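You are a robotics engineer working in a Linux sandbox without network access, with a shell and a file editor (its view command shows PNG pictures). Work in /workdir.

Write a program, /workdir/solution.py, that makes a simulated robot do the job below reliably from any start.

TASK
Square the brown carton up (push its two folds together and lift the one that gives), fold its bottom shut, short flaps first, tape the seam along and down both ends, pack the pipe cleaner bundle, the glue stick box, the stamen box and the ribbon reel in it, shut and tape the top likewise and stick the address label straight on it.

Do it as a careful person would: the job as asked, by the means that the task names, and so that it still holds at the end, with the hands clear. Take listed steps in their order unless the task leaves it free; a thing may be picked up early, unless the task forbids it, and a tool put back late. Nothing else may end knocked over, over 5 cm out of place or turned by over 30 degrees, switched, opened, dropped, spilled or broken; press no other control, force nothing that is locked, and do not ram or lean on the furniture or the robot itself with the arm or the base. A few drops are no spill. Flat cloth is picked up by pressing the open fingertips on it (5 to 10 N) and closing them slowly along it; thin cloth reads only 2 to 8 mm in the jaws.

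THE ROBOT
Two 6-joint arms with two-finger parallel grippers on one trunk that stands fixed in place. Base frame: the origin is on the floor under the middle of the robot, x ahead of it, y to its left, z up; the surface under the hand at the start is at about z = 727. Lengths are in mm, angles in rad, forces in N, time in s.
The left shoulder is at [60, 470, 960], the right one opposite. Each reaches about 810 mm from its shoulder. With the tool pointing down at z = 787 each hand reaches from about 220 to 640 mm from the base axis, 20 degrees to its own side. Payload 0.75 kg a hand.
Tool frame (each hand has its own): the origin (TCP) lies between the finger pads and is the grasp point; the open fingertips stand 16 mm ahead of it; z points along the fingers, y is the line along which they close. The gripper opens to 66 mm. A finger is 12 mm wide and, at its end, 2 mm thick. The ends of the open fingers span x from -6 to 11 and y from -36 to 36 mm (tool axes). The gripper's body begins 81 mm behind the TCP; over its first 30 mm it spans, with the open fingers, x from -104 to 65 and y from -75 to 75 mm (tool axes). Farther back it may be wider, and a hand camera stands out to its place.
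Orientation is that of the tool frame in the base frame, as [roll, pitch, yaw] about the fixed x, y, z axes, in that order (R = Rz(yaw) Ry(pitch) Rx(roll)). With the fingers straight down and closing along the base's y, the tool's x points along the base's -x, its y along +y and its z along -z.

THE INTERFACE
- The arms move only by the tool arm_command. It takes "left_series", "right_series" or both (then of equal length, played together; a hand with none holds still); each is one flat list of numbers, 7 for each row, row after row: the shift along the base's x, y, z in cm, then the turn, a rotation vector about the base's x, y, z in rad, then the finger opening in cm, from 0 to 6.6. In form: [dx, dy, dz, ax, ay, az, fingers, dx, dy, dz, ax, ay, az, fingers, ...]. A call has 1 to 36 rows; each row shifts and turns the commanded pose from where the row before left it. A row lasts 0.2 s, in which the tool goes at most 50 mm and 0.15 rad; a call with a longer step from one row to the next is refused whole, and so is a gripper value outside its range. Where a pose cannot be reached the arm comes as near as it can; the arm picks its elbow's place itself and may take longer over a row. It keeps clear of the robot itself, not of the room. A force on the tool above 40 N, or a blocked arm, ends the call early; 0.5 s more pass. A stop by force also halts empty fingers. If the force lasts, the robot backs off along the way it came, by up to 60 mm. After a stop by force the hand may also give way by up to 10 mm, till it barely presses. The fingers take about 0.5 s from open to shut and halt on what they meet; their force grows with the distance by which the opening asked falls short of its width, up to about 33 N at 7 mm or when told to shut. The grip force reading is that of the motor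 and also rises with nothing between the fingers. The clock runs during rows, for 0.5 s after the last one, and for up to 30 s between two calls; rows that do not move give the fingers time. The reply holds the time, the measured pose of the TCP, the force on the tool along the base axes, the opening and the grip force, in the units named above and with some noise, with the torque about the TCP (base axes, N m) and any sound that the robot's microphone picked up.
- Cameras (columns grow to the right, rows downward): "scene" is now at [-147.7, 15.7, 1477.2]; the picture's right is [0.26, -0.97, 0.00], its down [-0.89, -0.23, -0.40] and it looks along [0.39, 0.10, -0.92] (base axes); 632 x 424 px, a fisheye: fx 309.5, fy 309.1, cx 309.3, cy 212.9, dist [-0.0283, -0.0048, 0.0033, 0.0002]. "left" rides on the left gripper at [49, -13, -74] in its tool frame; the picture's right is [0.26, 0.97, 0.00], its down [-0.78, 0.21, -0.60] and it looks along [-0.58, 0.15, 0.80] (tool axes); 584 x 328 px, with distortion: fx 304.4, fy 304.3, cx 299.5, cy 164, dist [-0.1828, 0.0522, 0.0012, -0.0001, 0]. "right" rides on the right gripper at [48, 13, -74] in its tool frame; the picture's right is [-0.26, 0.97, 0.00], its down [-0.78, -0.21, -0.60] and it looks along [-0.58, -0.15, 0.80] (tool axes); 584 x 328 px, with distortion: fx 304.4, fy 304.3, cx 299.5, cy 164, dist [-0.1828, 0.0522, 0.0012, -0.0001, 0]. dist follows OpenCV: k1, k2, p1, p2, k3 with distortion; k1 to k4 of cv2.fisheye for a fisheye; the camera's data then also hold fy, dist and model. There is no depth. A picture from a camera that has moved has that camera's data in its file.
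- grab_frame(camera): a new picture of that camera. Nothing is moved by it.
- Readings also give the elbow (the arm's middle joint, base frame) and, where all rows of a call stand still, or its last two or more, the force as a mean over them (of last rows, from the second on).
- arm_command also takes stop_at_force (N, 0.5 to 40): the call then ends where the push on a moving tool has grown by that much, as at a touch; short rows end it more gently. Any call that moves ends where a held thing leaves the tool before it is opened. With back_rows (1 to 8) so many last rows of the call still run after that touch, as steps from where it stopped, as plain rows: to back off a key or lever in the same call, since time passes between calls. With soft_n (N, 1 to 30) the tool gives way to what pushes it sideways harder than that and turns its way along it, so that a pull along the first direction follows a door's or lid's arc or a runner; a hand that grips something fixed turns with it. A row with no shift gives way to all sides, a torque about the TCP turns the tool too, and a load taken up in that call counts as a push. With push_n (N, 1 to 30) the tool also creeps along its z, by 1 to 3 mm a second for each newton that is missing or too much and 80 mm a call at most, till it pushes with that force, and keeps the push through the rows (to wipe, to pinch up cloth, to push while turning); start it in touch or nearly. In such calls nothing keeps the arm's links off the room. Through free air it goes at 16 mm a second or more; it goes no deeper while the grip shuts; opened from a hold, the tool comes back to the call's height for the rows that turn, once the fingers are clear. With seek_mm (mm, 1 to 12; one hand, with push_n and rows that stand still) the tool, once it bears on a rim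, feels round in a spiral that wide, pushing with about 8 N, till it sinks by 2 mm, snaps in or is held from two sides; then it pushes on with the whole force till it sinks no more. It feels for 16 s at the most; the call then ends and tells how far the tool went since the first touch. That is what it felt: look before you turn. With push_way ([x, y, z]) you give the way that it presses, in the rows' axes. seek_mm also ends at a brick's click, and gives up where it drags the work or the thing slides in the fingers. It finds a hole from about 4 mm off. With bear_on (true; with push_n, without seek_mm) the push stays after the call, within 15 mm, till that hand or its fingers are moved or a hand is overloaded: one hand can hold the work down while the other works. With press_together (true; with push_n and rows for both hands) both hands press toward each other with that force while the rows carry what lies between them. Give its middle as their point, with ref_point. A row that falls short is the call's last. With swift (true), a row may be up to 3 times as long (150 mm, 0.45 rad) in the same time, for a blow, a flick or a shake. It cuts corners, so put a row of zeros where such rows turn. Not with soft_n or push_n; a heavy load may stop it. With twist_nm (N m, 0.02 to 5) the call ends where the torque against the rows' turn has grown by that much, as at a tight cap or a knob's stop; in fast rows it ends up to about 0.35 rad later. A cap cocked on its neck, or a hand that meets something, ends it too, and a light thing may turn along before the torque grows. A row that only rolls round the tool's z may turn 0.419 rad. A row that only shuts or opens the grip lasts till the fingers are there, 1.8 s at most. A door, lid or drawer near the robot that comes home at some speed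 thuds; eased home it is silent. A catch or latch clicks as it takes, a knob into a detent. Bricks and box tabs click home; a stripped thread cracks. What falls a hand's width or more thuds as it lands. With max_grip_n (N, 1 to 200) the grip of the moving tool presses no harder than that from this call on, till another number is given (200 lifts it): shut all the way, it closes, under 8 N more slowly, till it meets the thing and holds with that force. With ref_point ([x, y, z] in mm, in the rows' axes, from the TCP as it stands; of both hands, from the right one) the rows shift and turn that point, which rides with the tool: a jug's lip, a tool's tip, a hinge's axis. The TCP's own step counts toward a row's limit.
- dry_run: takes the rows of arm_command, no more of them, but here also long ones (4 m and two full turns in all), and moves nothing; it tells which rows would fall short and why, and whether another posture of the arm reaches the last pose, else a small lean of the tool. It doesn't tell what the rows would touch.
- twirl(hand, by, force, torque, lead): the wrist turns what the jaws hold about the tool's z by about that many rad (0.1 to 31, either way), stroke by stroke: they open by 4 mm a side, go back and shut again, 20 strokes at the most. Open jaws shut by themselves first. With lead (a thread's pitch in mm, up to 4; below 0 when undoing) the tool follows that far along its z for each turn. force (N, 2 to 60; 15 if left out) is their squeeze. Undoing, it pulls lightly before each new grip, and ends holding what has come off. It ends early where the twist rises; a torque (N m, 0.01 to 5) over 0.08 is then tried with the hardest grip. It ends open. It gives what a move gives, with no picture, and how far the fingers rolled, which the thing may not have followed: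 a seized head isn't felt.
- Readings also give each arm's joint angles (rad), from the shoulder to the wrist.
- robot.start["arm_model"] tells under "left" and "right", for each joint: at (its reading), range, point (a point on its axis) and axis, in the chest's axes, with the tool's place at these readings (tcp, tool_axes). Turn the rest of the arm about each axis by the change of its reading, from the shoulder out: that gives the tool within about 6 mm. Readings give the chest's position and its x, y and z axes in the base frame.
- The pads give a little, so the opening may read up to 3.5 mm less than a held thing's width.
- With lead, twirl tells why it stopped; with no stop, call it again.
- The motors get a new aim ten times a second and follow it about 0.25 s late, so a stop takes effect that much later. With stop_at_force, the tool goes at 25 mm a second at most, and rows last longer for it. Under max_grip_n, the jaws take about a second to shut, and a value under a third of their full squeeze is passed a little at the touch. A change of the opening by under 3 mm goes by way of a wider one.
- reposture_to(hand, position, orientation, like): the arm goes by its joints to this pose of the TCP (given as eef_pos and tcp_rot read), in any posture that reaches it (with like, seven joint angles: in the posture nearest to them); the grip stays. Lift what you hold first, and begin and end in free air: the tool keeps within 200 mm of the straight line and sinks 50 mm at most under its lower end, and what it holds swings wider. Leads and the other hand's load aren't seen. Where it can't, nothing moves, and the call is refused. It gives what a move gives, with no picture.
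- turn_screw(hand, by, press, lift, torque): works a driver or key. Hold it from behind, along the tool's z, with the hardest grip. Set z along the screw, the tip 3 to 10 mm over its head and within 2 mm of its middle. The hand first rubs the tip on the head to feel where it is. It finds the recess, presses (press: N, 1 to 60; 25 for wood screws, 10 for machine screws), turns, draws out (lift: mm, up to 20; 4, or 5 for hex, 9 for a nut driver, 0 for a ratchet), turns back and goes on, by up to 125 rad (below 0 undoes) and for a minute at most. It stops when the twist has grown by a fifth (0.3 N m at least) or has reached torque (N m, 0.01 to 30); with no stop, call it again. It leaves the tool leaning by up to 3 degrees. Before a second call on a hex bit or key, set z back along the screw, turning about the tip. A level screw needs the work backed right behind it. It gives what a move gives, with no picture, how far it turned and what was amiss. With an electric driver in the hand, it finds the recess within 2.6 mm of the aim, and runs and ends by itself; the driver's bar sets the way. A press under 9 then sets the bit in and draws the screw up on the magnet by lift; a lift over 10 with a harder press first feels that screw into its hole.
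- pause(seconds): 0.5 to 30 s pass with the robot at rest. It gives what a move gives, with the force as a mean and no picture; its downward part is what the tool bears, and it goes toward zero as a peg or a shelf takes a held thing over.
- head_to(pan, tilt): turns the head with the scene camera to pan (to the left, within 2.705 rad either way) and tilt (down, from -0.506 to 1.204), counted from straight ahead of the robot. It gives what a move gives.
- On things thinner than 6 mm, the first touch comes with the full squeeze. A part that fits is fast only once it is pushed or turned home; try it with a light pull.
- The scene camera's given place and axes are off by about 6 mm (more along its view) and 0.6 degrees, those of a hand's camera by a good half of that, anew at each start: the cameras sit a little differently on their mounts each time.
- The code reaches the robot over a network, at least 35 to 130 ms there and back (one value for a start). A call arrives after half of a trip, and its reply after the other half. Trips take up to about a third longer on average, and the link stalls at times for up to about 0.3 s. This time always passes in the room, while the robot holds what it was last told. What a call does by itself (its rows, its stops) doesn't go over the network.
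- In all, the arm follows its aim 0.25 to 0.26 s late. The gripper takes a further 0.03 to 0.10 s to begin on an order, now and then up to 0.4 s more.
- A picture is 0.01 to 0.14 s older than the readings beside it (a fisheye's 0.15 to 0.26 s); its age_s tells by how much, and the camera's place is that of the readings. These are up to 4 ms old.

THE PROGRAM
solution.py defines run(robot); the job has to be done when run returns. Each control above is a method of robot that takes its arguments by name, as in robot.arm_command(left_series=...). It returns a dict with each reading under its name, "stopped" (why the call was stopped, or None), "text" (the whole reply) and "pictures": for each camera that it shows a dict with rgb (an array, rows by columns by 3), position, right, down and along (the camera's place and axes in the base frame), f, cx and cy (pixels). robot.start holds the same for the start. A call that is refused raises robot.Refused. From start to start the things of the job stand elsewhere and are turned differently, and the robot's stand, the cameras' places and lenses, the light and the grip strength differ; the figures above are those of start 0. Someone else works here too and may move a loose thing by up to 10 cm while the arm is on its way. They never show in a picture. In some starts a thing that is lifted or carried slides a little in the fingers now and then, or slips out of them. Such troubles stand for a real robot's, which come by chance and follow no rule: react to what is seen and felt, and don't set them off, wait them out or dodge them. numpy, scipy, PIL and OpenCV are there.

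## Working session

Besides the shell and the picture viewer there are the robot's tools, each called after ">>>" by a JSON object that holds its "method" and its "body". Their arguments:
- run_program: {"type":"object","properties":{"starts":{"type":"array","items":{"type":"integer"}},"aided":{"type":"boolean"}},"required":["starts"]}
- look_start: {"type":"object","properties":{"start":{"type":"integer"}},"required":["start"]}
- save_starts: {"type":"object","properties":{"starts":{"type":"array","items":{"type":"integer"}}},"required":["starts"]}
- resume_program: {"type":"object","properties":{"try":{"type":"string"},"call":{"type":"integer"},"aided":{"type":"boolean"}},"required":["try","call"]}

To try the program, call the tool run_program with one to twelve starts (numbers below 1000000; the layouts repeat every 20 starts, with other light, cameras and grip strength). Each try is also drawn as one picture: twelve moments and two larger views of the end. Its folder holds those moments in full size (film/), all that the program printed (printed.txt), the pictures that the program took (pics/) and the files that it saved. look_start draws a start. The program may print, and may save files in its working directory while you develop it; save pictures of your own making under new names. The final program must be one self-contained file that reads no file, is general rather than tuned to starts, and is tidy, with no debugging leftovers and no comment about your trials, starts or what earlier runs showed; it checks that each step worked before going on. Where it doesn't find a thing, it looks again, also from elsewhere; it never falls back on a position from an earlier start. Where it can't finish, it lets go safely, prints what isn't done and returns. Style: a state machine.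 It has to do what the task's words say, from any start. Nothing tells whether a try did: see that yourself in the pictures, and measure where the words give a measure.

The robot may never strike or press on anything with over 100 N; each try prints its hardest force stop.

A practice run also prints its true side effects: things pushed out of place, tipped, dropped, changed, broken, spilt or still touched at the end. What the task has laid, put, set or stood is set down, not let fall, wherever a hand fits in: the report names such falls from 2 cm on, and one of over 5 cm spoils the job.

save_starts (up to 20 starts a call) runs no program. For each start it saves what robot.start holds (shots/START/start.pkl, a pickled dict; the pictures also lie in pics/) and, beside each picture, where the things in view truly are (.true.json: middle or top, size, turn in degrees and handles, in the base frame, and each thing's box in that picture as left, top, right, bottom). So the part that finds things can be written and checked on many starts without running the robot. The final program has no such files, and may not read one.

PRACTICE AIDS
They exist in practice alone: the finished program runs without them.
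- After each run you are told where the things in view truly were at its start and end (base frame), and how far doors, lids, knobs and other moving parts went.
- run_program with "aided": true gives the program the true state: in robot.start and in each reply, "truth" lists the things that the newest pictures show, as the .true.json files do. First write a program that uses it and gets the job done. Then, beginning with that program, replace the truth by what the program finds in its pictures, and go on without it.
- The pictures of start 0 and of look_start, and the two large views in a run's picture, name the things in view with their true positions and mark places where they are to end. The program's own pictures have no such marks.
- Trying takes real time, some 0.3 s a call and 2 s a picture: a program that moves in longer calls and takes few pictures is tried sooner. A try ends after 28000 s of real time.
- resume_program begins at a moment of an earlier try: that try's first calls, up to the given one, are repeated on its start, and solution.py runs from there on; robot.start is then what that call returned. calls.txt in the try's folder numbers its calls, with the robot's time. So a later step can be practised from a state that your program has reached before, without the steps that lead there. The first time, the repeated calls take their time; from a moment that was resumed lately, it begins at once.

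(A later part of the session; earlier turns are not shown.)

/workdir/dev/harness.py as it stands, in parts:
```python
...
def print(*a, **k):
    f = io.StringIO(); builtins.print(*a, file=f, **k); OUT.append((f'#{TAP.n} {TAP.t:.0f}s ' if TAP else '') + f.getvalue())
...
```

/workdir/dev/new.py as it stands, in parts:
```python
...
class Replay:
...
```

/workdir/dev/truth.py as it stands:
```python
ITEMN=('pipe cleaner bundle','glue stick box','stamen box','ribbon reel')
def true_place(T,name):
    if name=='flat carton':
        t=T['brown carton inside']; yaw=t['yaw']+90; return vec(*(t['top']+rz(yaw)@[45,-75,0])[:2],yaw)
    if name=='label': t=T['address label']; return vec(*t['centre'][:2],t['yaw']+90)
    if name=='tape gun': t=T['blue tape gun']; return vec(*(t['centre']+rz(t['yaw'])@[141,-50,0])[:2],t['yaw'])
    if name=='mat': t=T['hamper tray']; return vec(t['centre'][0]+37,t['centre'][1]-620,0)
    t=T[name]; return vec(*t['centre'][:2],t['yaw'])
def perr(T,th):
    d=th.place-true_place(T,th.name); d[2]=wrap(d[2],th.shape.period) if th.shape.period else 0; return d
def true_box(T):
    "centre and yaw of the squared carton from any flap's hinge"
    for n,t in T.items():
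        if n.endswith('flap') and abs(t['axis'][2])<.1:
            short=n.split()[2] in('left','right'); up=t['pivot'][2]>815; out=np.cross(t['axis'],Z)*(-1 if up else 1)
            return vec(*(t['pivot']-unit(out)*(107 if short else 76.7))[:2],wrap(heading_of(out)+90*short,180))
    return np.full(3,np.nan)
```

>>> {"method": "run_program", "body": {"starts": [16,7,3,0], "aided": true}}

```text
start 16: the program ran to its end; ended at 160 s after 68 calls; force stops 0; side effects: none; picture: runs/037_start16/film.png
truly, at the start (base frame, mm): brown carton middle [433.0, -105.0, 729.0], turned -90.0 degrees; pipe cleaner bundle middle [383.0, 82.0, 737.0], turned 0.0 degrees; brown carton inside top [388.0, -105.0, 805.0], turned -90.0 degrees; glue stick box middle [363.0, 155.0, 734.0], turned -2.0 degrees; stamen box middle [376.0, 247.0, 739.0], turned -163.0 degrees; ribbon reel middle [488.0, 140.0, 737.0], turned 92.0 degrees; address label middle [556.0, 145.0, 800.0], turned -90.0 degrees; brown carton front bottom flap middle [344.0, -105.0, 729.0], turned to 0.0 degrees (shut 90.0, open 0.0); brown carton back bottom flap middle [344.0, -255.0, 738.0], turned to 0.0 degrees (shut 90.0, open 0.0); brown carton left bottom flap middle [348.0, -75.0, 735.0], turned to 0.0 degrees (shut 90.0, open 0.0); brown carton back wall middle [433.0, -255.0, 738.0], turned to 178.0 degrees (shut 90.0, open 0.0); brown carton left wall middle [433.0, -75.0, 735.0], turned to 2.0 degrees (shut 90.0, open 0.0); brown carton front top flap middle [522.0, -105.0, 729.0], turned to 0.0 degrees (shut 90.0, open 0.0); brown carton back top flap middle [522.0, -255.0, 738.0], turned to 0.0 degrees (shut 90.0, open 0.0); brown carton left top flap middle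 [518.0, -75.0, 735.0], turned to 0.0 degrees (shut 90.0, open 0.0); label feeder middle [594.0, 145.0, 762.0], turned -90.0 degrees
truly, at the end (base frame, mm): brown carton middle [422.0, -94.0, 825.0], turned -93.0 degrees; pipe cleaner bundle middle [383.0, 82.0, 737.0], turned 0.0 degrees; glue stick box middle [363.0, 155.0, 734.0], turned -2.0 degrees; stamen box middle [376.0, 247.0, 739.0], turned -163.0 degrees; ribbon reel middle [488.0, 140.0, 737.0], turned 92.0 degrees; address label middle [556.0, 145.0, 800.0], turned -90.0 degrees; brown carton back bottom flap middle [324.0, -242.0, 827.0], turned to 0.0 degrees (shut 90.0, open 0.0); brown carton back wall middle [413.0, -247.0, 827.0], turned to 114.8 degrees (shut 90.0, open 0.0); brown carton left bottom flap middle [336.0, -122.0, 923.0], turned to 0.0 degrees (shut 90.0, open 0.0); brown carton back top flap middle [502.0, -253.0, 827.0], turned to 0.0 degrees (shut 90.0, open 0.0); brown carton left wall middle [420.0, -127.0, 923.0], turned to 65.2 degrees (shut 90.0, open 0.0); brown carton left top flap middle [505.0, -132.0, 923.0], turned to 0.0 degrees (shut 90.0, open 0.0); blue tape gun middle [462.0, -511.0, 754.0], turned 10.0 degrees; brown carton front bottom flap middle [334.0, -89.0, 825.0], turned to 0.0 degrees (shut 90.0, open 0.0); brown carton right bottom flap middle [330.0, -210.0, 729.0], turned to 0.5 degrees (shut 90.0, open 0.0); brown carton right wall middle [415.0, -215.0, 729.0], turned to 65.2 degrees (shut 90.0, open 0.0)
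truly, parts that move: brown carton front bottom flap turns from 90 (shut) to 0 (open) degrees: 0 at the start, 0 to 0 on the way, 0 at the end; brown carton back bottom flap turns from 90 (shut) to 0 (open) degrees: 0 at the start, 0 to 0 on the way, 0 at the end; brown carton left bottom flap turns from 90 (shut) to 0 (open) degrees: 0 at the start, 0 to 0 on the way, 0 at the end; brown carton back wall turns from 90 (shut) to 0 (open) degrees: 178 at the start, 45 to 178 on the way, 114.8 at the end; brown carton left wall turns from 90 (shut) to 0 (open) degrees: 2 at the start, 2 to 135 on the way, 65.2 at the end; brown carton front top flap turns from 90 (shut) to 0 (open) degrees: 0 at the start, 0 to 0.2 on the way, 0.2 at the end; brown carton back top flap turns from 90 (shut) to 0 (open) degrees: 0 at the start, 0 to 0 on the way, 0 at the end; brown carton left top flap turns from 90 (shut) to 0 (open) degrees: 0 at the start, 0 to 0 on the way, 0 at the end

start 7: the program ran to its end; ended at 310 s after 129 calls; force stops 0; side effects: none; picture: runs/037_start7/film.png
truly, at the start (base frame, mm): brown carton middle [388.0, -304.0, 729.0], turned -78.0 degrees; pipe cleaner bundle middle [313.0, -68.0, 737.0], turned -3.0 degrees; brown carton inside top [345.0, -313.0, 805.0], turned -78.0 degrees; glue stick box middle [304.0, -11.0, 734.0], turned -1.0 degrees; stamen box middle [291.0, 66.0, 739.0], turned -165.0 degrees; ribbon reel middle [386.0, 75.0, 737.0], turned 41.0 degrees; address label middle [513.0, -22.0, 800.0], turned -87.0 degrees; brown carton back wall middle [418.0, -451.0, 738.0], turned to 178.0 degrees (shut 90.0, open 0.0); label feeder middle [551.0, -20.0, 762.0], turned -87.0 degrees; brown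 carton back bottom flap middle [331.0, -469.0, 738.0], turned to 0.0 degrees (shut 90.0, open 0.0); brown carton back top flap middle [505.0, -433.0, 738.0], turned to 0.0 degrees (shut 90.0, open 0.0); brown carton left wall middle [382.0, -275.0, 735.0], turned to 2.0 degrees (shut 90.0, open 0.0); brown carton front bottom flap middle [301.0, -322.0, 729.0], turned to 0.0 degrees (shut 90.0, open 0.0); brown carton left bottom flap middle [299.0, -292.0, 735.0], turned to 0.0 degrees (shut 90.0, open 0.0); brown carton front top flap middle [475.0, -286.0, 729.0], turned to 0.0 degrees (shut 90.0, open 0.0); brown carton left top flap middle [466.0, -258.0, 735.0], turned to 0.0 degrees (shut 90.0, open 0.0)
truly, at the end (base frame, mm): brown carton middle [358.0, -166.0, 729.0], turned -102.0 degrees; pipe cleaner bundle middle [510.0, 102.0, 737.0], turned 1.0 degrees; glue stick box middle [369.0, 14.0, 734.0], turned 0.0 degrees; stamen box middle [291.0, 66.0, 739.0], turned -165.0 degrees; ribbon reel middle [386.0, 75.0, 737.0], turned 41.0 degrees; address label middle [513.0, -22.0, 800.0], turned -87.0 degrees; brown carton left bottom flap middle [292.0, -65.0, 803.0], turned to -1.3 degrees (shut 90.0, open 0.0); brown carton left wall middle [375.0, -83.0, 803.0], turned to 73.4 degrees (shut 90.0, open 0.0); brown carton right top flap middle [415.0, -308.0, 802.0], turned to 0.8 degrees (shut 90.0, open 0.0); brown carton right wall middle [332.0, -292.0, 802.0], turned to 73.4 degrees (shut 90.0, open 0.0); brown carton back top flap middle [436.0, -226.0, 875.0], turned to 1.2 degrees (shut 90.0, open 0.0); brown carton left top flap middle [458.0, -100.0, 803.0], turned to 0.0 degrees (shut 90.0, open 0.0); brown carton back wall middle [349.0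, -208.0, 876.0], turned to 106.6 degrees (shut 90.0, open 0.0); brown carton right bottom flap middle [249.0, -274.0, 802.0], turned to 0.9 degrees (shut 90.0, open 0.0); brown carton back bottom flap middle [262.0, -190.0, 876.0], turned to 0.1 degrees (shut 90.0, open 0.0); blue tape gun middle [450.0, -657.0, 754.0], turned 12.0 degrees
truly, parts that move: brown carton back wall turns from 90 (shut) to 0 (open) degrees: 178 at the start, 45 to 178 on the way, 106.6 at the end; brown carton back bottom flap turns from 90 (shut) to 0 (open) degrees: 0 at the start, 0 to 0.1 on the way, 0.1 at the end; brown carton back top flap turns from 90 (shut) to 0 (open) degrees: 0 at the start, 0 to 1.5 on the way, 1.2 at the end; brown carton left wall turns from 90 (shut) to 0 (open) degrees: 2 at the start, 2 to 135 on the way, 73.4 at the end; brown carton front bottom flap turns from 90 (shut) to 0 (open) degrees: 0 at the start, 0 to 4.1 on the way, 1.2 at the end; brown carton left bottom flap turns from 90 (shut) to 0 (open) degrees: 0 at the start, -1.4 to 0 on the way, -1.3 at the end; brown carton front top flap turns from 90 (shut) to 0 (open) degrees: 0 at the start, 0 to 0.4 on the way, 0.4 at the end; brown carton left top flap turns from 90 (shut) to 0 (open) degrees: 0 at the start, 0 to 0 on the way, 0 at the end

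start 3: the program ran to its end; ended at 363 s after 149 calls; force stops 0; side effects: none; picture: runs/037_start3/film.png
truly, at the start (base frame, mm): brown carton middle [453.0, -197.0, 729.0], turned -94.0 degrees; pipe cleaner bundle middle [411.0, 34.0, 737.0], turned -2.0 degrees; brown carton inside top [408.0, -194.0, 805.0], turned -94.0 degrees; glue stick box middle [355.0, 89.0, 734.0], turned 0.0 degrees; stamen box middle [351.0, 151.0, 739.0], turned -8.0 degrees; ribbon reel middle [456.0, 103.0, 737.0], turned 170.0 degrees; address label middle [557.0, 93.0, 800.0], turned -92.0 degrees; brown carton left bottom flap middle [370.0, -161.0, 735.0], turned to 0.0 degrees (shut 90.0, open 0.0); brown carton front bottom flap middle [364.0, -191.0, 729.0], turned to 0.0 degrees (shut 90.0, open 0.0); brown carton left wall middle [454.0, -167.0, 735.0], turned to 2.0 degrees (shut 90.0, open 0.0); brown carton back bottom flap middle [355.0, -341.0, 738.0], turned to 0.0 degrees (shut 90.0, open 0.0); brown carton back wall middle [443.0, -346.0, 738.0], turned to 178.0 degrees (shut 90.0, open 0.0); brown carton left top flap middle [539.0, -172.0, 735.0], turned to 0.0 degrees (shut 90.0, open 0.0); brown carton front top flap middle [541.0, -202.0, 729.0], turned to 0.0 degrees (shut 90.0, open 0.0); brown carton back top flap middle [532.0, -352.0, 738.0], turned to 0.0 degrees (shut 90.0, open 0.0); label feeder middle [595.0, 92.0, 762.0], turned -92.0 degrees
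truly, at the end (base frame, mm): brown carton middle [342.0, -159.0, 729.0], turned -100.0 degrees; pipe cleaner bundle middle [352.0, 36.0, 737.0], turned -2.0 degrees; glue stick box middle [355.0, 89.0, 734.0], turned 0.0 degrees; stamen box middle [351.0, 151.0, 739.0], turned -8.0 degrees; ribbon reel middle [456.0, 103.0, 737.0], turned 170.0 degrees; address label middle [557.0, 93.0, 800.0], turned -92.0 degrees; brown carton left wall middle [357.0, -79.0, 802.0], turned to 70.6 degrees (shut 90.0, open 0.0); brown carton left bottom flap middle [274.0, -63.0, 802.0], turned to -1.3 degrees (shut 90.0, open 0.0); brown carton right top flap middle [403.0, -303.0, 801.0], turned to 1.4 degrees (shut 90.0, open 0.0); brown carton right wall middle [319.0, -289.0, 801.0], turned to 70.6 degrees (shut 90.0, open 0.0); brown carton left top flap middle [441.0, -94.0, 802.0], turned to -0.0 degrees (shut 90.0, open 0.0); blue tape gun middle [445.0, -548.0, 754.0], turned 11.0 degrees; brown carton back top flap middle [421.0, -224.0, 874.0], turned to -0.2 degrees (shut 90.0, open 0.0); brown carton back wall middle [334.0, -208.0, 874.0], turned to 109.4 degrees (shut 90.0, open 0.0); brown carton right bottom flap middle [235.0, -273.0, 801.0], turned to 1.2 degrees (shut 90.0, open 0.0); brown carton back bottom flap middle [246.0, -192.0, 874.0], turned to -0.1 degrees (shut 90.0, open 0.0)
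truly, parts that move: brown carton left bottom flap turns from 90 (shut) to 0 (open) degrees: 0 at the start, -1.4 to 0 on the way, -1.3 at the end; brown carton front bottom flap turns from 90 (shut) to 0 (open) degrees: 0 at the start, 0 to 2.9 on the way, 1.2 at the end; brown carton left wall turns from 90 (shut) to 0 (open) degrees: 2 at the start, 2 to 135 on the way, 70.6 at the end; brown carton back bottom flap turns from 90 (shut) to 0 (open) degrees: 0 at the start, -0.2 to 0 on the way, -0.1 at the end; brown carton back wall turns from 90 (shut) to 0 (open) degrees: 178 at the start, 45 to 178 on the way, 109.4 at the end; brown carton left top flap turns from 90 (shut) to 0 (open) degrees: 0 at the start, 0 to 0 on the way, -0 at the end; brown carton front top flap turns from 90 (shut) to 0 (open) degrees: 0 at the start, 0 to 0.3 on the way, 0.3 at the end; brown carton back top flap turns from 90 (shut) to 0 (open) degrees: 0 at the start, -0.3 to 0 on the way, -0.2 at the end

start 0: the program ran to its end; ended at 408 s after 167 calls; force stops 1, the hardest at 40 N; side effects: none; picture: runs/037_start0/film.png
truly, at the start (base frame, mm): pipe cleaner bundle middle [330.0, -2.0, 737.0], turned 11.0 degrees; brown carton inside top [340.0, -203.0, 805.0], turned -123.0 degrees; glue stick box middle [234.0, 61.0, 734.0], turned 0.0 degrees; stamen box middle [258.0, 133.0, 739.0], turned -83.0 degrees; ribbon reel middle [342.0, 101.0, 737.0], turned -41.0 degrees; address label middle [465.0, 23.0, 800.0], turned -96.0 degrees; brown carton left wall middle [394.0, -201.0, 735.0], turned to 2.0 degrees (shut 90.0, open 0.0); brown carton left top flap middle [465.0, -247.0, 735.0], turned to 0.0 degrees (shut 90.0, open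 0.0); brown carton left bottom flap middle [322.0, -156.0, 735.0], turned to 0.0 degrees (shut 90.0, open 0.0); brown carton front top flap middle [452.0, -275.0, 729.0], turned to 0.0 degrees (shut 90.0, open 0.0); brown carton front bottom flap middle [303.0, -179.0, 729.0], turned to 0.0 degrees (shut 90.0, open 0.0); brown carton back wall middle [297.0, -353.0, 738.0], turned to 178.0 degrees (shut 90.0, open 0.0); brown carton back top flap middle [372.0, -401.0, 738.0], turned to 0.0 degrees (shut 90.0, open 0.0); brown carton back bottom flap middle [222.0, -305.0, 738.0], turned to 0.0 degrees (shut 90.0, open 0.0); label feeder middle [503.0, 19.0, 762.0], turned -96.0 degrees; carton leaflet middle [689.0, -287.0, 858.0], turned -92.0 degrees
truly, at the end (base frame, mm): brown carton middle [353.0, -158.0, 729.0], turned -104.0 degrees; pipe cleaner bundle middle [473.0, 131.0, 737.0], turned 0.0 degrees; glue stick box middle [234.0, 61.0, 734.0], turned 0.0 degrees; stamen box middle [258.0, 133.0, 739.0], turned -83.0 degrees; ribbon reel middle [342.0, 101.0, 737.0], turned -41.0 degrees; address label middle [465.0, 23.0, 800.0], turned -96.0 degrees; brown carton left bottom flap middle [289.0, -61.0, 801.0], turned to -1.3 degrees (shut 90.0, open 0.0); brown carton left wall middle [371.0, -82.0, 801.0], turned to 67.8 degrees (shut 90.0, open 0.0); brown carton right top flap middle [403.0, -309.0, 800.0], turned to 1.4 degrees (shut 90.0, open 0.0); brown carton right wall middle [321.0, -290.0, 799.0], turned to 67.8 degrees (shut 90.0, open 0.0); brown carton back top flap middle [426.0, -234.0, 871.0], turned to 0.1 degrees (shut 90.0, open 0.0); brown carton back wall middle [339.0, -213.0, 871.0], turned to 112.2 degrees (shut 90.0, open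 0.0); blue tape gun middle [386.0, -610.0, 754.0], turned 6.0 degrees; brown carton left top flap middle [454.0, -102.0, 801.0], turned to 0.0 degrees (shut 90.0, open 0.0); label feeder middle [503.0, 19.0, 762.0], turned -96.0 degrees; brown carton back bottom flap middle [253.0, -192.0, 871.0], turned to 0.0 degrees (shut 90.0, open 0.0)
truly, parts that move: brown carton left wall turns from 90 (shut) to 0 (open) degrees: 2 at the start, 2 to 135 on the way, 67.8 at the end; brown carton left top flap turns from 90 (shut) to 0 (open) degrees: 0 at the start, 0 to 0 on the way, 0 at the end; brown carton left bottom flap turns from 90 (shut) to 0 (open) degrees: 0 at the start, -1.4 to 0 on the way, -1.3 at the end; brown carton front top flap turns from 90 (shut) to 0 (open) degrees: 0 at the start, 0 to 0.1 on the way, 0.1 at the end; brown carton front bottom flap turns from 90 (shut) to 0 (open) degrees: 0 at the start, 0 to 3.6 on the way, 1.2 at the end; brown carton back wall turns from 90 (shut) to 0 (open) degrees: 178 at the start, 45 to 178 on the way, 112.2 at the end; brown carton back top flap turns from 90 (shut) to 0 (open) degrees: 0 at the start, 0 to 0.1 on the way, 0.1 at the end; brown carton back bottom flap turns from 90 (shut) to 0 (open) degrees: 0 at the start, 0 to 0 on the way, 0 at the end
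```

```bash
cd /workdir/dev; for s in 16 7 3 0; do echo "--- $s"; ./pr 037_start$s 170 | tail -n 32; done
```

```text
--- 16
#29 52s == survey -> make_room 
#30 52s   flat [ 439.9 -184.5   -0.6] err [ 6.9 -4.5 -0.6]
#37 64s   drag [ 439.9 -184.5   -0.6] -1 [-20.   0.] plan [ 428.1 -184.9   -4. ] got [ 424.3 -180.6   -5. ]
#37 64s == make_room -> make_room lw=2
#39 67s   flat [ 431.1 -184.9   -5. ] err [ 6.8 -4.2 -0. ]
#39 67s == make_room -> square 
#53 108s == square -> check_square lw=65
#56 113s   tube [ 431.1 -184.9   -5. ] 90 0.0
#56 113s == check_square -> None lw=65 rw=65
#56 113s check_square: the carton does not look as it should
#63 136s   tube [ 431.1 -184.9   -5. ] 90 0.0
#63 136s == check_square -> None lw=65 rw=65
#63 136s check_square: the carton does not look as it should
--- 7
#32 64s   spot pipe cleaner bundle True 1 [-7.2 -1.4 -0.4] 0.69
#35 69s   pick pipe cleaner bundle left [300.2 -68.8 754.1] 36.1
#41 78s   put [499.5 100.  754.1]
#42 79s == make_room -> make_room lw=2
#44 83s   flat [ 399.4 -383.5   11.3] err [-5.2 -6.5 -0.7]
#51 98s   drag [ 399.4 -383.5   11.3] -1 [-60.  80.] plan [ 360.  -301.     2.5] got [ 362.9 -292.5    3. ]
#51 98s == make_room -> make_room lw=2
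#53 100s   spot pipe cleaner bundle True 1 [-7.4 -1.7 -0.2] 1.0
#53 100s   flat [ 360.4 -297.6    2.8] err [-2.5 -5.1 -0.2]
#53 100s == make_room -> square 
#69 145s == square -> check_square lw=91
#72 150s   tube [ 359.4 -307.6    4. ] 90 0.44
#72 150s == check_square -> stand_up lw=91
#74 158s   spot pipe cleaner bundle True 1 [-7.2 -1.5 -0.4] 1.0
#76 164s   tube [ 359.4 -307.6    4. ] 90 0.44
#86 187s == stand_up -> check_standing lw=75
#88 190s   fit [ 396.  -196.5    4.8] err [169.2 -12.8  16.3] 0.17 [0, 0, 0, 0]
#88 190s   fit [ 386.5 -223.5  -13. ] err [159.7 -39.8  -1.5] 0.23 [0, 0, 0, 0]
#88 190s == check_standing -> None lw=75
#88 190s check_standing: the carton does not look as it should
#95 202s   tube [ 340.  -243.5  -12.5] 74 0.42
#95 202s == check_square -> square lw=75
#105 254s == square -> check_square lw=90
#108 258s   tube [ 344.  -265.   -10.5] 81 0.35
#108 258s == check_square -> stand_up lw=92
#110 266s   spot pipe cleaner bundle True 1 [-7.5 -1.4 -0.6] 1.0
#112 273s   tube [ 339.5 -287.   -10.8] 90 0.48
#122 296s == stand_up -> check_standing lw=73
#124 299s   fit [ 391. -195.    5.] err [166.2 -12.3  16.5] 0.18 [0, 0, 0, 0]
#124 299s   fit [ 384.5 -222.5  -13. ] err [159.7 -39.8  -1.5] 0.23 [0, 0, 0, 0]
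#124 299s == check_standing -> None lw=73
#124 299s check_standing: the carton does not look as it should
--- 3
#41 79s   spot pipe cleaner bundle True 1 [-1.  -0.7  0.2] 0.78
#44 85s   pick pipe cleaner bundle left [409.6  33.  753. ] 36.0
#49 91s   put [355.  25. 753.]
#50 92s == make_room -> make_room lw=2
#52 97s   spot ribbon reel True 1 [ 8.1 -2.2  0. ] 0.88
#52 97s   flat [ 516.2 -215.    13. ] err [-0.4 -4.   1. ]
#52 97s == make_room -> square 
#70 143s == square -> check_square lw=85
#72 146s   tube [ 515.2 -216.5   12.2] 84 0.42
#72 146s == check_square -> stand_up lw=85
#74 154s   spot ribbon reel True 1 [ 8.7 -1.9  0. ] 0.85
#76 160s   tube [ 515.7 -216.    12.5] 84 0.42
#86 186s == stand_up -> check_standing lw=48
#88 189s   fit [ 341.5 -223.    -5. ] err [141.1 -18.6  -1.6] 0.09 [0, 0, 0, 0]
#88 189s   fit [340.5 -96.5   6.2] err [140.1 107.9   9.7] 0.12 [0, 0, 0, 0]
#88 189s == check_standing -> None lw=48
#88 189s check_standing: the carton does not look as it should
#95 201s   tube [ 310.5 -217.5   -3.2] 66 0.28
#95 201s == check_square -> square lw=48
#108 257s == square -> check_square lw=21
#111 262s   tube [ 338.  -219.    -0.2] 20 0.47
#111 262s == check_square -> square lw=21
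#125 308s == square -> check_square lw=90
#128 312s   tube [ 335.  -229.5   -0.8] 90 0.43
#128 312s == check_square -> stand_up lw=90
#130 320s   spot ribbon reel True 1 [ 8.4 -1.8  0. ] 0.96
#132 326s   tube [ 335.  -229.5   -0.8] 90 0.44
#142 349s == stand_up -> check_standing lw=71
#144 353s   fit [ 366.  -219.5   -9.5] err [148.4 -83.4   0.9] 0.21 [0, 0, 0, 0]
#144 353s   fit [ 365.5 -219.5  -10.5] err [147.9 -83.4  -0.1] 0.24 [0, 0, 0, 0]
#144 353s == check_standing -> None lw=71
#144 353s check_standing: the carton does not look as it should
--- 0
#66 139s   flat [ 384.1 -287.3  -30.3] err [ 1.1 -1.8  0.7]
#73 158s   drag [ 384.1 -287.3  -30.3] 1 [-40. 100.] plan [ 372.1 -199.7  -17.3] got [ 344.5 -184.5  -30. ]
#73 158s == make_room -> make_room lw=2
#75 164s   spot glue stick box False 1
#78 172s   flat [ 344.  -186.1  -29.2] err [-0.4 -1.6  0.8]
#85 191s   drag [ 344.  -186.1  -29.2] -1 [ 80. -60.] plan [ 387.8 -232.2  -12.7] got [ 406.6 -234.2  -18. ]
#85 191s == make_room -> make_room lw=2
#87 197s   spot glue stick box False 1
#90 204s   flat [ 406.9 -236.3  -18.2] err [ 0.2 -2.1 -0.2]
#97 223s   drag [ 406.9 -236.3  -18.2] 1 [-60.   0.] plan [ 370.2 -241.7   -8. ] got [ 351.  -235.2  -13. ]
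#97 223s == make_room -> make_room lw=2
#99 229s   spot glue stick box False 1
#102 236s   flat [ 353.1 -237.4  -12.6] err [ 2.1 -2.2  0.4]
#109 254s   drag [ 353.1 -237.4  -12.6] -1 [20.  0.] plan [ 365.2 -235.8   -9.2] got [ 371.4 -233.7  -12. ]
#109 254s == make_room -> make_room lw=2 rw=2
#111 260s   spot glue stick box False 1
#114 268s   flat [ 372.  -235.8  -11.1] err [ 0.6 -2.1  0.9]
#121 285s   drag [ 372.  -235.8  -11.1] 1 [-20.   0.] plan [ 359.9 -237.1   -7.6] got [ 352.3 -231.7  -10. ]
#121 285s == make_room -> make_room lw=2
#123 292s   spot glue stick box False 1
#126 299s   flat [ 352.9 -233.6  -10.1] err [ 0.7 -2.  -0.1]
#126 299s == make_room -> square lw=2 rw=2
#140 342s == square -> check_square lw=84 rw=84
#143 347s   tube [ 353.9 -237.1   -8.9] 84 0.44
#143 347s == check_square -> stand_up lw=84 rw=84
#145 354s   spot glue stick box False 1
#150 370s   tube [ 353.9 -237.1   -9.1] 84 0.44
#160 394s == stand_up -> check_standing lw=68 rw=68
#162 397s   fit [ 390.  -186.5   10. ] err [-72.5  56.9  23.9] 0.16 [0, 0, 0, 0]
#162 397s   fit [ 476.5 -187.    18.8] err [14.  56.4 32.6] 0.23 [0, 0, 0, 0]
#162 397s == check_standing -> None lw=68 rw=68
#162 397s check_standing: the carton does not look as it should
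```

View /workdir/runs/037_start16/film.png

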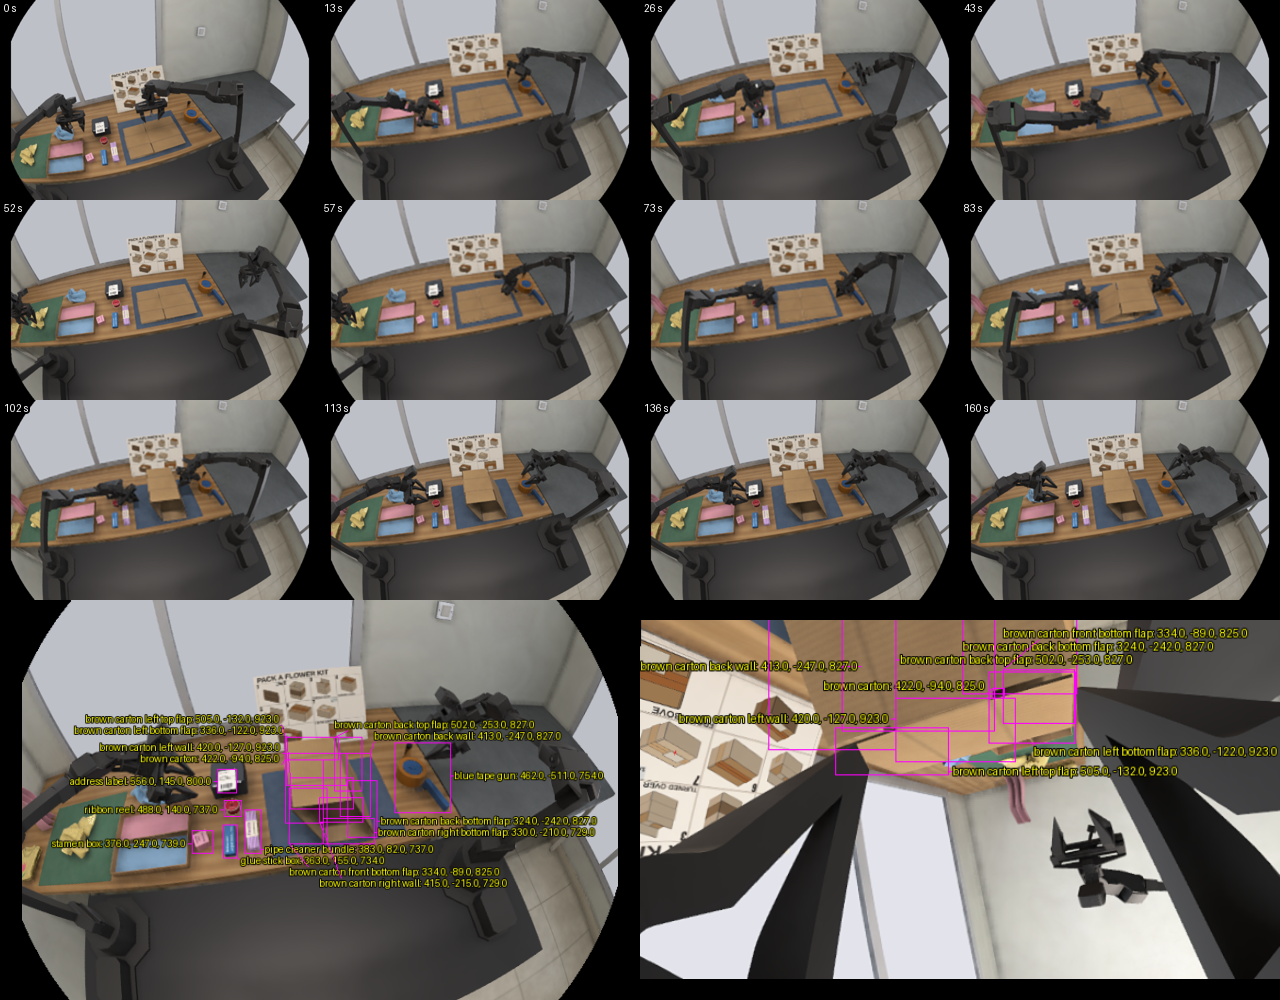

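```bash
cd /workdir/dev; export OMP_NUM_THREADS=1; python3 tr.py 037_start16 44 54; echo; python3 tr.py 037_start7 77 87; echo; python3 tr.py 037_start0 151 161; echo; cat ok_square.py | tail -22
```

```text
 44   78 L[446.2 -3. 729.4] F[-1 17 3] w0 R[416.6 -365.6 736.3] F[-2 -14  2] w0 C[ 385 -106  805] y-5 t0 lw=2
 45   80 L[446.2 -3. 729.4] F[-1 16 2] w0 R[416.4 -364.6 751.7] F[3 -15 -3] w0 C[ 385 -106  805] y-5 t0 lw=8
 46   83 L[442.3 -5.5 728.9] F[-2 13 4] w0 R[417. -343.4 811.3] F[0 -10  0] w0 C[ 383 -108  806] y-4 t0 lw=33
 47   86 L[438.2 -10.3 729.1] F[-1 3 0] w0 R[420.7 -292.  865.7] F[0 -3 -2] w0 C[ 380 -115  807] y-3 t0 lw=63
 48   87 L[438.2 -10.3 729.1] F[-1 4 0] w0 R[423.3 -264.9 877.7] F[-2 -2 -1] w0 C[ 380 -115  808] y-3 t0 lw=74
 49   95 L[426.8 -104.1 904.8] F[-2 5 1] w0 R[425.5 -228.  880.8] F[-3 -3 -1] w0 C[ 374 -193  876] y-18 t0 lw=135
 50   99 L[427. -104.4 905. ] F[-2 6 0] w0 R[426.3 -227.7 881.4] F[-2 -4 1] w0 C[ 375 -193  877] y-18 t0 lw=135
 51  102 L[443.8 -16.1 796.4] F[0 1 1] w0 R[425.6 -253.2 876.3] F[4 1 1] w0 C[ 372 -175  854] y-4 t0 lw=72
 52  105 L[446.1 -3.7 733.4] F[-4 4 2] w0 R[428.7 -222.8 879.5] F[-4 -2 0] w0 C[ 374 -157  858] y-4 t0 lw=65
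 53  108 L[448.4 36.4 770.3] F[4 -4 -3] w0 R[425.6 -270.9 880.6] F[5 2 -1] w0 C[ 374 -161  857] y-3 t0 lw=65
 54  109 L[448.5 38.1 859.1] F[1 0 -3] w0 R[424.9 -271.1 880. ] F[5 2 -2] w0 C[ 374 -161  857] y-3 t0 lw=65

 77  168 L[342.4 -83.6 815.1] F[-2 4 1] w66 R[360.6 -380.3 817.5] F[0 0 1] w0 C[ 358 -235  729] y4 t0 lw=91
 78  169 L[345.8 -120.9 806.3] F[-2 4 2] w66 R[361.4 -343.6 803.9] F[2 -1 0] w0 C[ 358 -234  729] y4 t0 lw=91
 79  171 L[345. -123.  806.9] F[-4 17 7] w66 R[360.5 -341.3 805.6] F[4 -14 -1] w0 C[ 357 -233  729] y4 t0 lw=91
 80  173 L[323.9 -136.7 910.4] F[0 0 -3] w66 R[350. -325.1 909.4] F[0 -1 -4] w0 C[ 381 -208  837] y-19 t51 lw=55
 81  175 L[332.4 -105.  911.7] F[3 -4 -2] w66 R[355.1 -293.3 910.2] F[1 -2 -1] w0 C[ 385 -177  835] y-21 t50 lw=55
 82  181 L[337. -103.1 910.6] F[4 -1 -2] w65 R[358.2 -292.6 907. ] F[1 -2 1] w0 C[ 385 -175  833] y-20 t50 lw=51 fbf=2
 83  182 L[335.7 -105.2 872. ] F[-2 5 3] w65 R[356.7 -294.  863.4] F[-3 -2 2] w0 C[ 373 -166  800] y-21 t31 lw=41 fbf=4
 84  183 L[331.7 -105.1 859.1] F[0 4 3] w66 R[356.5 -292.7 850.9] F[-1 -1 2] w0 C[ 362 -164  786] y-20 t23 lw=38 fbf=4
 85  185 L[353. -93.8 855.8] F[0 0 2] w66 R[366.5 -309.7 850.7] F[-2 0 1] w0 C[ 356 -187  761] y-17 t19 lw=62
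 86  187 L[351.3 -45.8 862.9] F[3 -5 -5] w66 R[368.6 -353.6 866.4] F[0 0 -4] w0 C[ 359 -170  729] y-12 t0 lw=75
 87  190 L[352.8 38.8 985.5] F[2 -1 -2] w66 R[353. -438.9 987.9] F[1 -1 -2] w66 C[ 359 -170  729] y-12 t0 lw=75

151  374 L[389.3 -24. 814.5] F[-2 3 2] w66 R[342.3 -317.  815.6] F[2 0 1] w0 C[ 364 -165  729] y-9 t0 lw=84
152  376 L[382.3 -60.7 806.2] F[-3 4 2] w66 R[346.4 -281.2 805. ] F[-4 -1 2] w0 C[ 364 -164  729] y-9 t0 lw=84
153  378 L[346. -82.6 806.8] F[-3 5 1] w66 R[337.8 -265.9 807.7] F[-3 -2 0] w0 C[ 334 -153  763] y-11 t19 lw=46
154  380 L[345.6 -83.2 908.6] F[1 1 -3] w66 R[335.9 -266.8 908.5] F[0 -1 -4] w0 C[ 367 -154  829] y-31 t42 lw=49
155  382 L[334.1 -104.2 911.6] F[3 -5 -2] w66 R[352.6 -292.7 909.8] F[-4 0 0] w0 C[ 374 -161  816] y-23 t38 lw=52
156  388 L[335.2 -103.6 908.6] F[4 -2 -3] w66 R[356.3 -292.1 908.2] F[3 -1 0] w0 C[ 375 -158  817] y-23 t38 lw=43 fbf=3
157  389 L[334.3 -105.  871.3] F[-1 4 4] w66 R[355.8 -293.  863.8] F[-2 -2 2] w0 C[ 363 -145  786] y-21 t23 lw=32 fbf=4
158  390 L[331. -105.7 858. ] F[-2 4 3] w66 R[354.8 -292.4 851.4] F[-2 -1 2] w0 C[ 344 -149  768] y-19 t22 lw=32 fbf=2
159  392 L[351.5 -94.6 855.5] F[-1 2 2] w66 R[364.6 -308.7 850.2] F[0 0 0] w0 C[ 351 -156  754] y-15 t15 lw=47
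160  394 L[350.4 -45.2 862.7] F[3 -3 -4] w66 R[367.1 -354.  866.2] F[-1 0 -3] w0 C[ 353 -158  729] y-14 t0 lw=68
161  397 L[352.8 38.6 988.7] F[1 -1 -3] w66 R[350.8 -437.2 987.3] F[0 1 -3] w66 C[ 353 -158  729] y-14 t0 lw=68

    b.move(left=larc(1),right=arc(89,150),step=8,quiet=True); b.carton()
    b.move(left=larc(1,20),right=arc(70,160),step=8,quiet=True); b.carton()
    b.move(left=[at(P(30,770),RL,TL,0),at(P(100,870),RL,TL,66)],quiet=True); b.carton()
    if ang(b)<60 and 'MOCK' not in globals(): return
    t=tr(b.last,'brown carton'); yaw=t['yaw']+90; M=rz(yaw); o=np.array(t['centre'])+M@Y*105; o[2]=0; V=M@Y
    def both(c,phi,gap,yw):
        M=rz(yw); Q=M@ry(phi)
        return dict(left=at(c+Q@A(-15,106+gap,33),Q@aim(-90,0,-90),TIP,66),right=at(c+Q@A(-15,-106-gap,33),Q@aim(90,0,90),TIP,66))
    def seq(L): return {h:[d[h] for d in L] for h in HANDS}
    c=P(-105,804)
    b.jmove(**both(c+Z*20,0,70,yaw),quiet=True); b.move(**both(c,0,30,yaw),free=True); b.carton()
    b.move(**both(c,0,2,yaw),step=6); b.carton()
    b.move(**both(c,0,0,yaw),push={'left':-4*V,'right':4*V},rows=4); b.carton(); b.pic('scene')
    W=A(385,-110,853.5)
    b.move(**both(c+Z*90,0,0,yaw),step=20); b.carton()
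    b.move(**seq([both((c+Z*90)*(1-k)+k*(W+Z*40),90*k,0,yaw*(1-k)) for k in np.linspace(0,1,16)[1:]]),step=20); b.carton()
    b.move(**both(W,90,0,0),step=6); b.carton()
    b.move(**both(W,90,0,0),push={'left':0*V,'right':0*V},rows=4,quiet=True)
    b.move(**both(W,90,60,0),step=10,quiet=True); b.carton()
    b.pic('scene');b.pic('right');b.pic('left')
    for t in b.last['truth']:
        if 'carton' in t['name']: print({k:v for k,v in t.items() if k in('name','centre','pivot','axis','now','yaw','tilt','top')})
```

```bash
cd /workdir/dev; ls ../runs/037_start7/film ../runs/037_start3/film ../runs/037_start0/film| tr '\n' ' '; ls ../runs/037_start7/pics | tail -30 | tr '\n' ' '
```

```text
../runs/037_start0/film: 00_0s.png 01_23s.png 02_55s.png 03_78s.png 04_99s.png 05_128s.png 06_157s.png 07_197s.png 08_247s.png 09_308s.png 10_354s.png 11_408s.png  ../runs/037_start3/film: 00_0s.png 01_22s.png 02_54s.png 03_73s.png 04_97s.png 05_115s.png 06_146s.png 07_170s.png 08_200s.png 09_276s.png 10_320s.png 11_363s.png  ../runs/037_start7/film: 00_0s.png 01_23s.png 02_55s.png 03_64s.png 04_83s.png 05_108s.png 06_140s.png 07_158s.png 08_190s.png 09_227s.png 10_266s.png 11_310s.png 033_right.json 033_right.png 036_scene.json 036_scene.png 037_scene.json 037_scene.png 040_left.json 040_left.png 055_scene.json 055_scene.png 066_scene.json 066_scene.png 091_scene.json 091_scene.png 094_scene.json 094_scene.png 096_scene.json 096_scene.png 110_scene.json 110_scene.png 118_scene.json 118_scene.png 134_scene.json 134_scene.png 136_scene.json 136_scene.png 138_scene.json 138_scene.png 151_scene.json 151_scene.png 
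```

```bash
cd /workdir/dev; export OMP_NUM_THREADS=1; python3 tr.py 037_start7 61 69; python3 - <<'EOF'
exec(open('new.py').read())
for run,ns in(('037_start16',range(47,53)),('037_start7',range(63,69)),('037_start3',range(64,70)),('037_start0',range(134,140))):
    r=Replay(run); print(run)
    for n in ns:
        T={t['name']:t for t in r.by[n].get('truth',[])}
        print(n,*[f"{k.split()[2]}{np.round(t['pivot']).astype(int)}ax{np.round(t['axis'],2)[2]}" for k,t in sorted(T.items()) if k.endswith('wall')])
EOF
```

```text
 61  118 L[352.6 -115.7 730.4] F[-4 21 4] w0 R[365.3 -474.2 754.2] F[3 -14 -2] w0 C[ 359 -221  729] y3 t0 lw=9
 62  120 L[351.5 -116.3 729.6] F[-3 14 1] w0 R[365.2 -453.8 813.3] F[3 -9 0] w0 C[ 358 -223  729] y3 t0 lw=33
 63  123 L[344.7 -120.5 729.5] F[-4 9 1] w0 R[362.9 -404.4 865.5] F[0 -2 -2] w0 C[ 355 -227  731] y5 t1 lw=60
 64  125 L[345.5 -120.4 729.7] F[1 0 -1] w0 R[361.2 -376.5 879. ] F[2 -1 -2] w0 C[ 355 -228  732] y5 t1 lw=72
 65  132 L[368.8 -202.5 907.4] F[-5 16 2] w0 R[364. -354.3 881.4] F[1 -11 -4] w0 C[ 369 -262  820] y-2 t56 lw=135
 66  136 L[370.2 -202.1 907.9] F[-3 15 2] w0 R[364.9 -354.3 882.5] F[2 -10 -3] w0 C[ 370 -263  821] y-2 t56 lw=135
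 67  140 L[350.3 -127.9 795.1] F[0 0 1] w0 R[361.5 -367.  878.1] F[0 0 2] w0 C[ 358 -231  761] y3 t18 lw=95
 68  142 L[356.5 -113.1 735.1] F[-5 11 5] w0 R[362.8 -341.7 879.6] F[2 -5 0] w0 C[ 358 -235  729] y4 t0 lw=91
 69  145 L[348.2 -74.8 770.2] F[4 -5 -4] w0 R[362.5 -383.9 882.3] F[-1 0 -2] w0 C[ 358 -235  729] y4 t0 lw=91
037_start16
47 back[ 414 -290  866]ax0.01 left[427 -81 866]ax0.01
48 back[ 416 -263  878]ax0.01 left[429 -53 877]ax0.01
49 back[ 418 -223  882]ax0.07 left[ 435 -174 1085]ax0.07
50 back[ 419 -223  882]ax0.07 left[ 435 -174 1085]ax0.07
51 back[ 410 -290  731]ax0.0 left[ 414 -223  930]ax0.0
52 back[ 410 -289  736]ax0.0 left[ 416 -195  923]ax0.0
037_start7
63 back[ 369 -403  866]ax0.0 left[ 353 -194  863]ax0.0
64 back[ 368 -375  880]ax0.0 left[ 350 -166  875]ax0.0
65 back[ 371 -350  882]ax0.03 left[ 375 -232 1055]ax0.03
66 back[ 372 -351  882]ax0.02 left[ 375 -232 1056]ax0.02
67 back[ 366 -364  876]ax0.0 left[ 354 -165  942]ax0.0
68 back[ 365 -337  880]ax0.0 left[ 351 -127  881]ax0.0
037_start3
64 back[ 535 -314  867]ax0.0 left[ 491 -108  864]ax0.0
65 back[ 529 -289  877]ax0.0 left[486 -83 875]ax0.0
66 back[ 530 -269  882]ax-0.01 left[ 507 -150 1053]ax-0.01
67 back[ 530 -269  882]ax-0.01 left[ 507 -150 1053]ax-0.01
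68 back[ 531 -285  875]ax0.0 left[486 -80 875]ax0.0
69 back[ 526 -259  880]ax0.0 left[480 -54 880]ax0.0
037_start0
134 back[ 332 -338  864]ax0.0 left[ 363 -131  866]ax0.0 right[ 342 -272  730]ax0.0
135 back[ 336 -311  876]ax0.0 left[ 368 -103  877]ax0.0 right[ 342 -272  731]ax0.0
136 back[ 346 -284  877]ax0.02 left[ 377 -171 1052]ax0.02 right[ 349 -255  730]ax0.02
137 back[ 347 -284  877]ax0.03 left[ 378 -172 1052]ax0.03 right[ 350 -255  730]ax0.03
138 back[ 340 -297  878]ax0.0 left[ 370 -100  944]ax0.0 right[ 345 -269  730]ax0.0
139 back[ 348 -271  880]ax0.0 left[380 -63 881]ax0.0 right[ 348 -269  730]ax0.0
```

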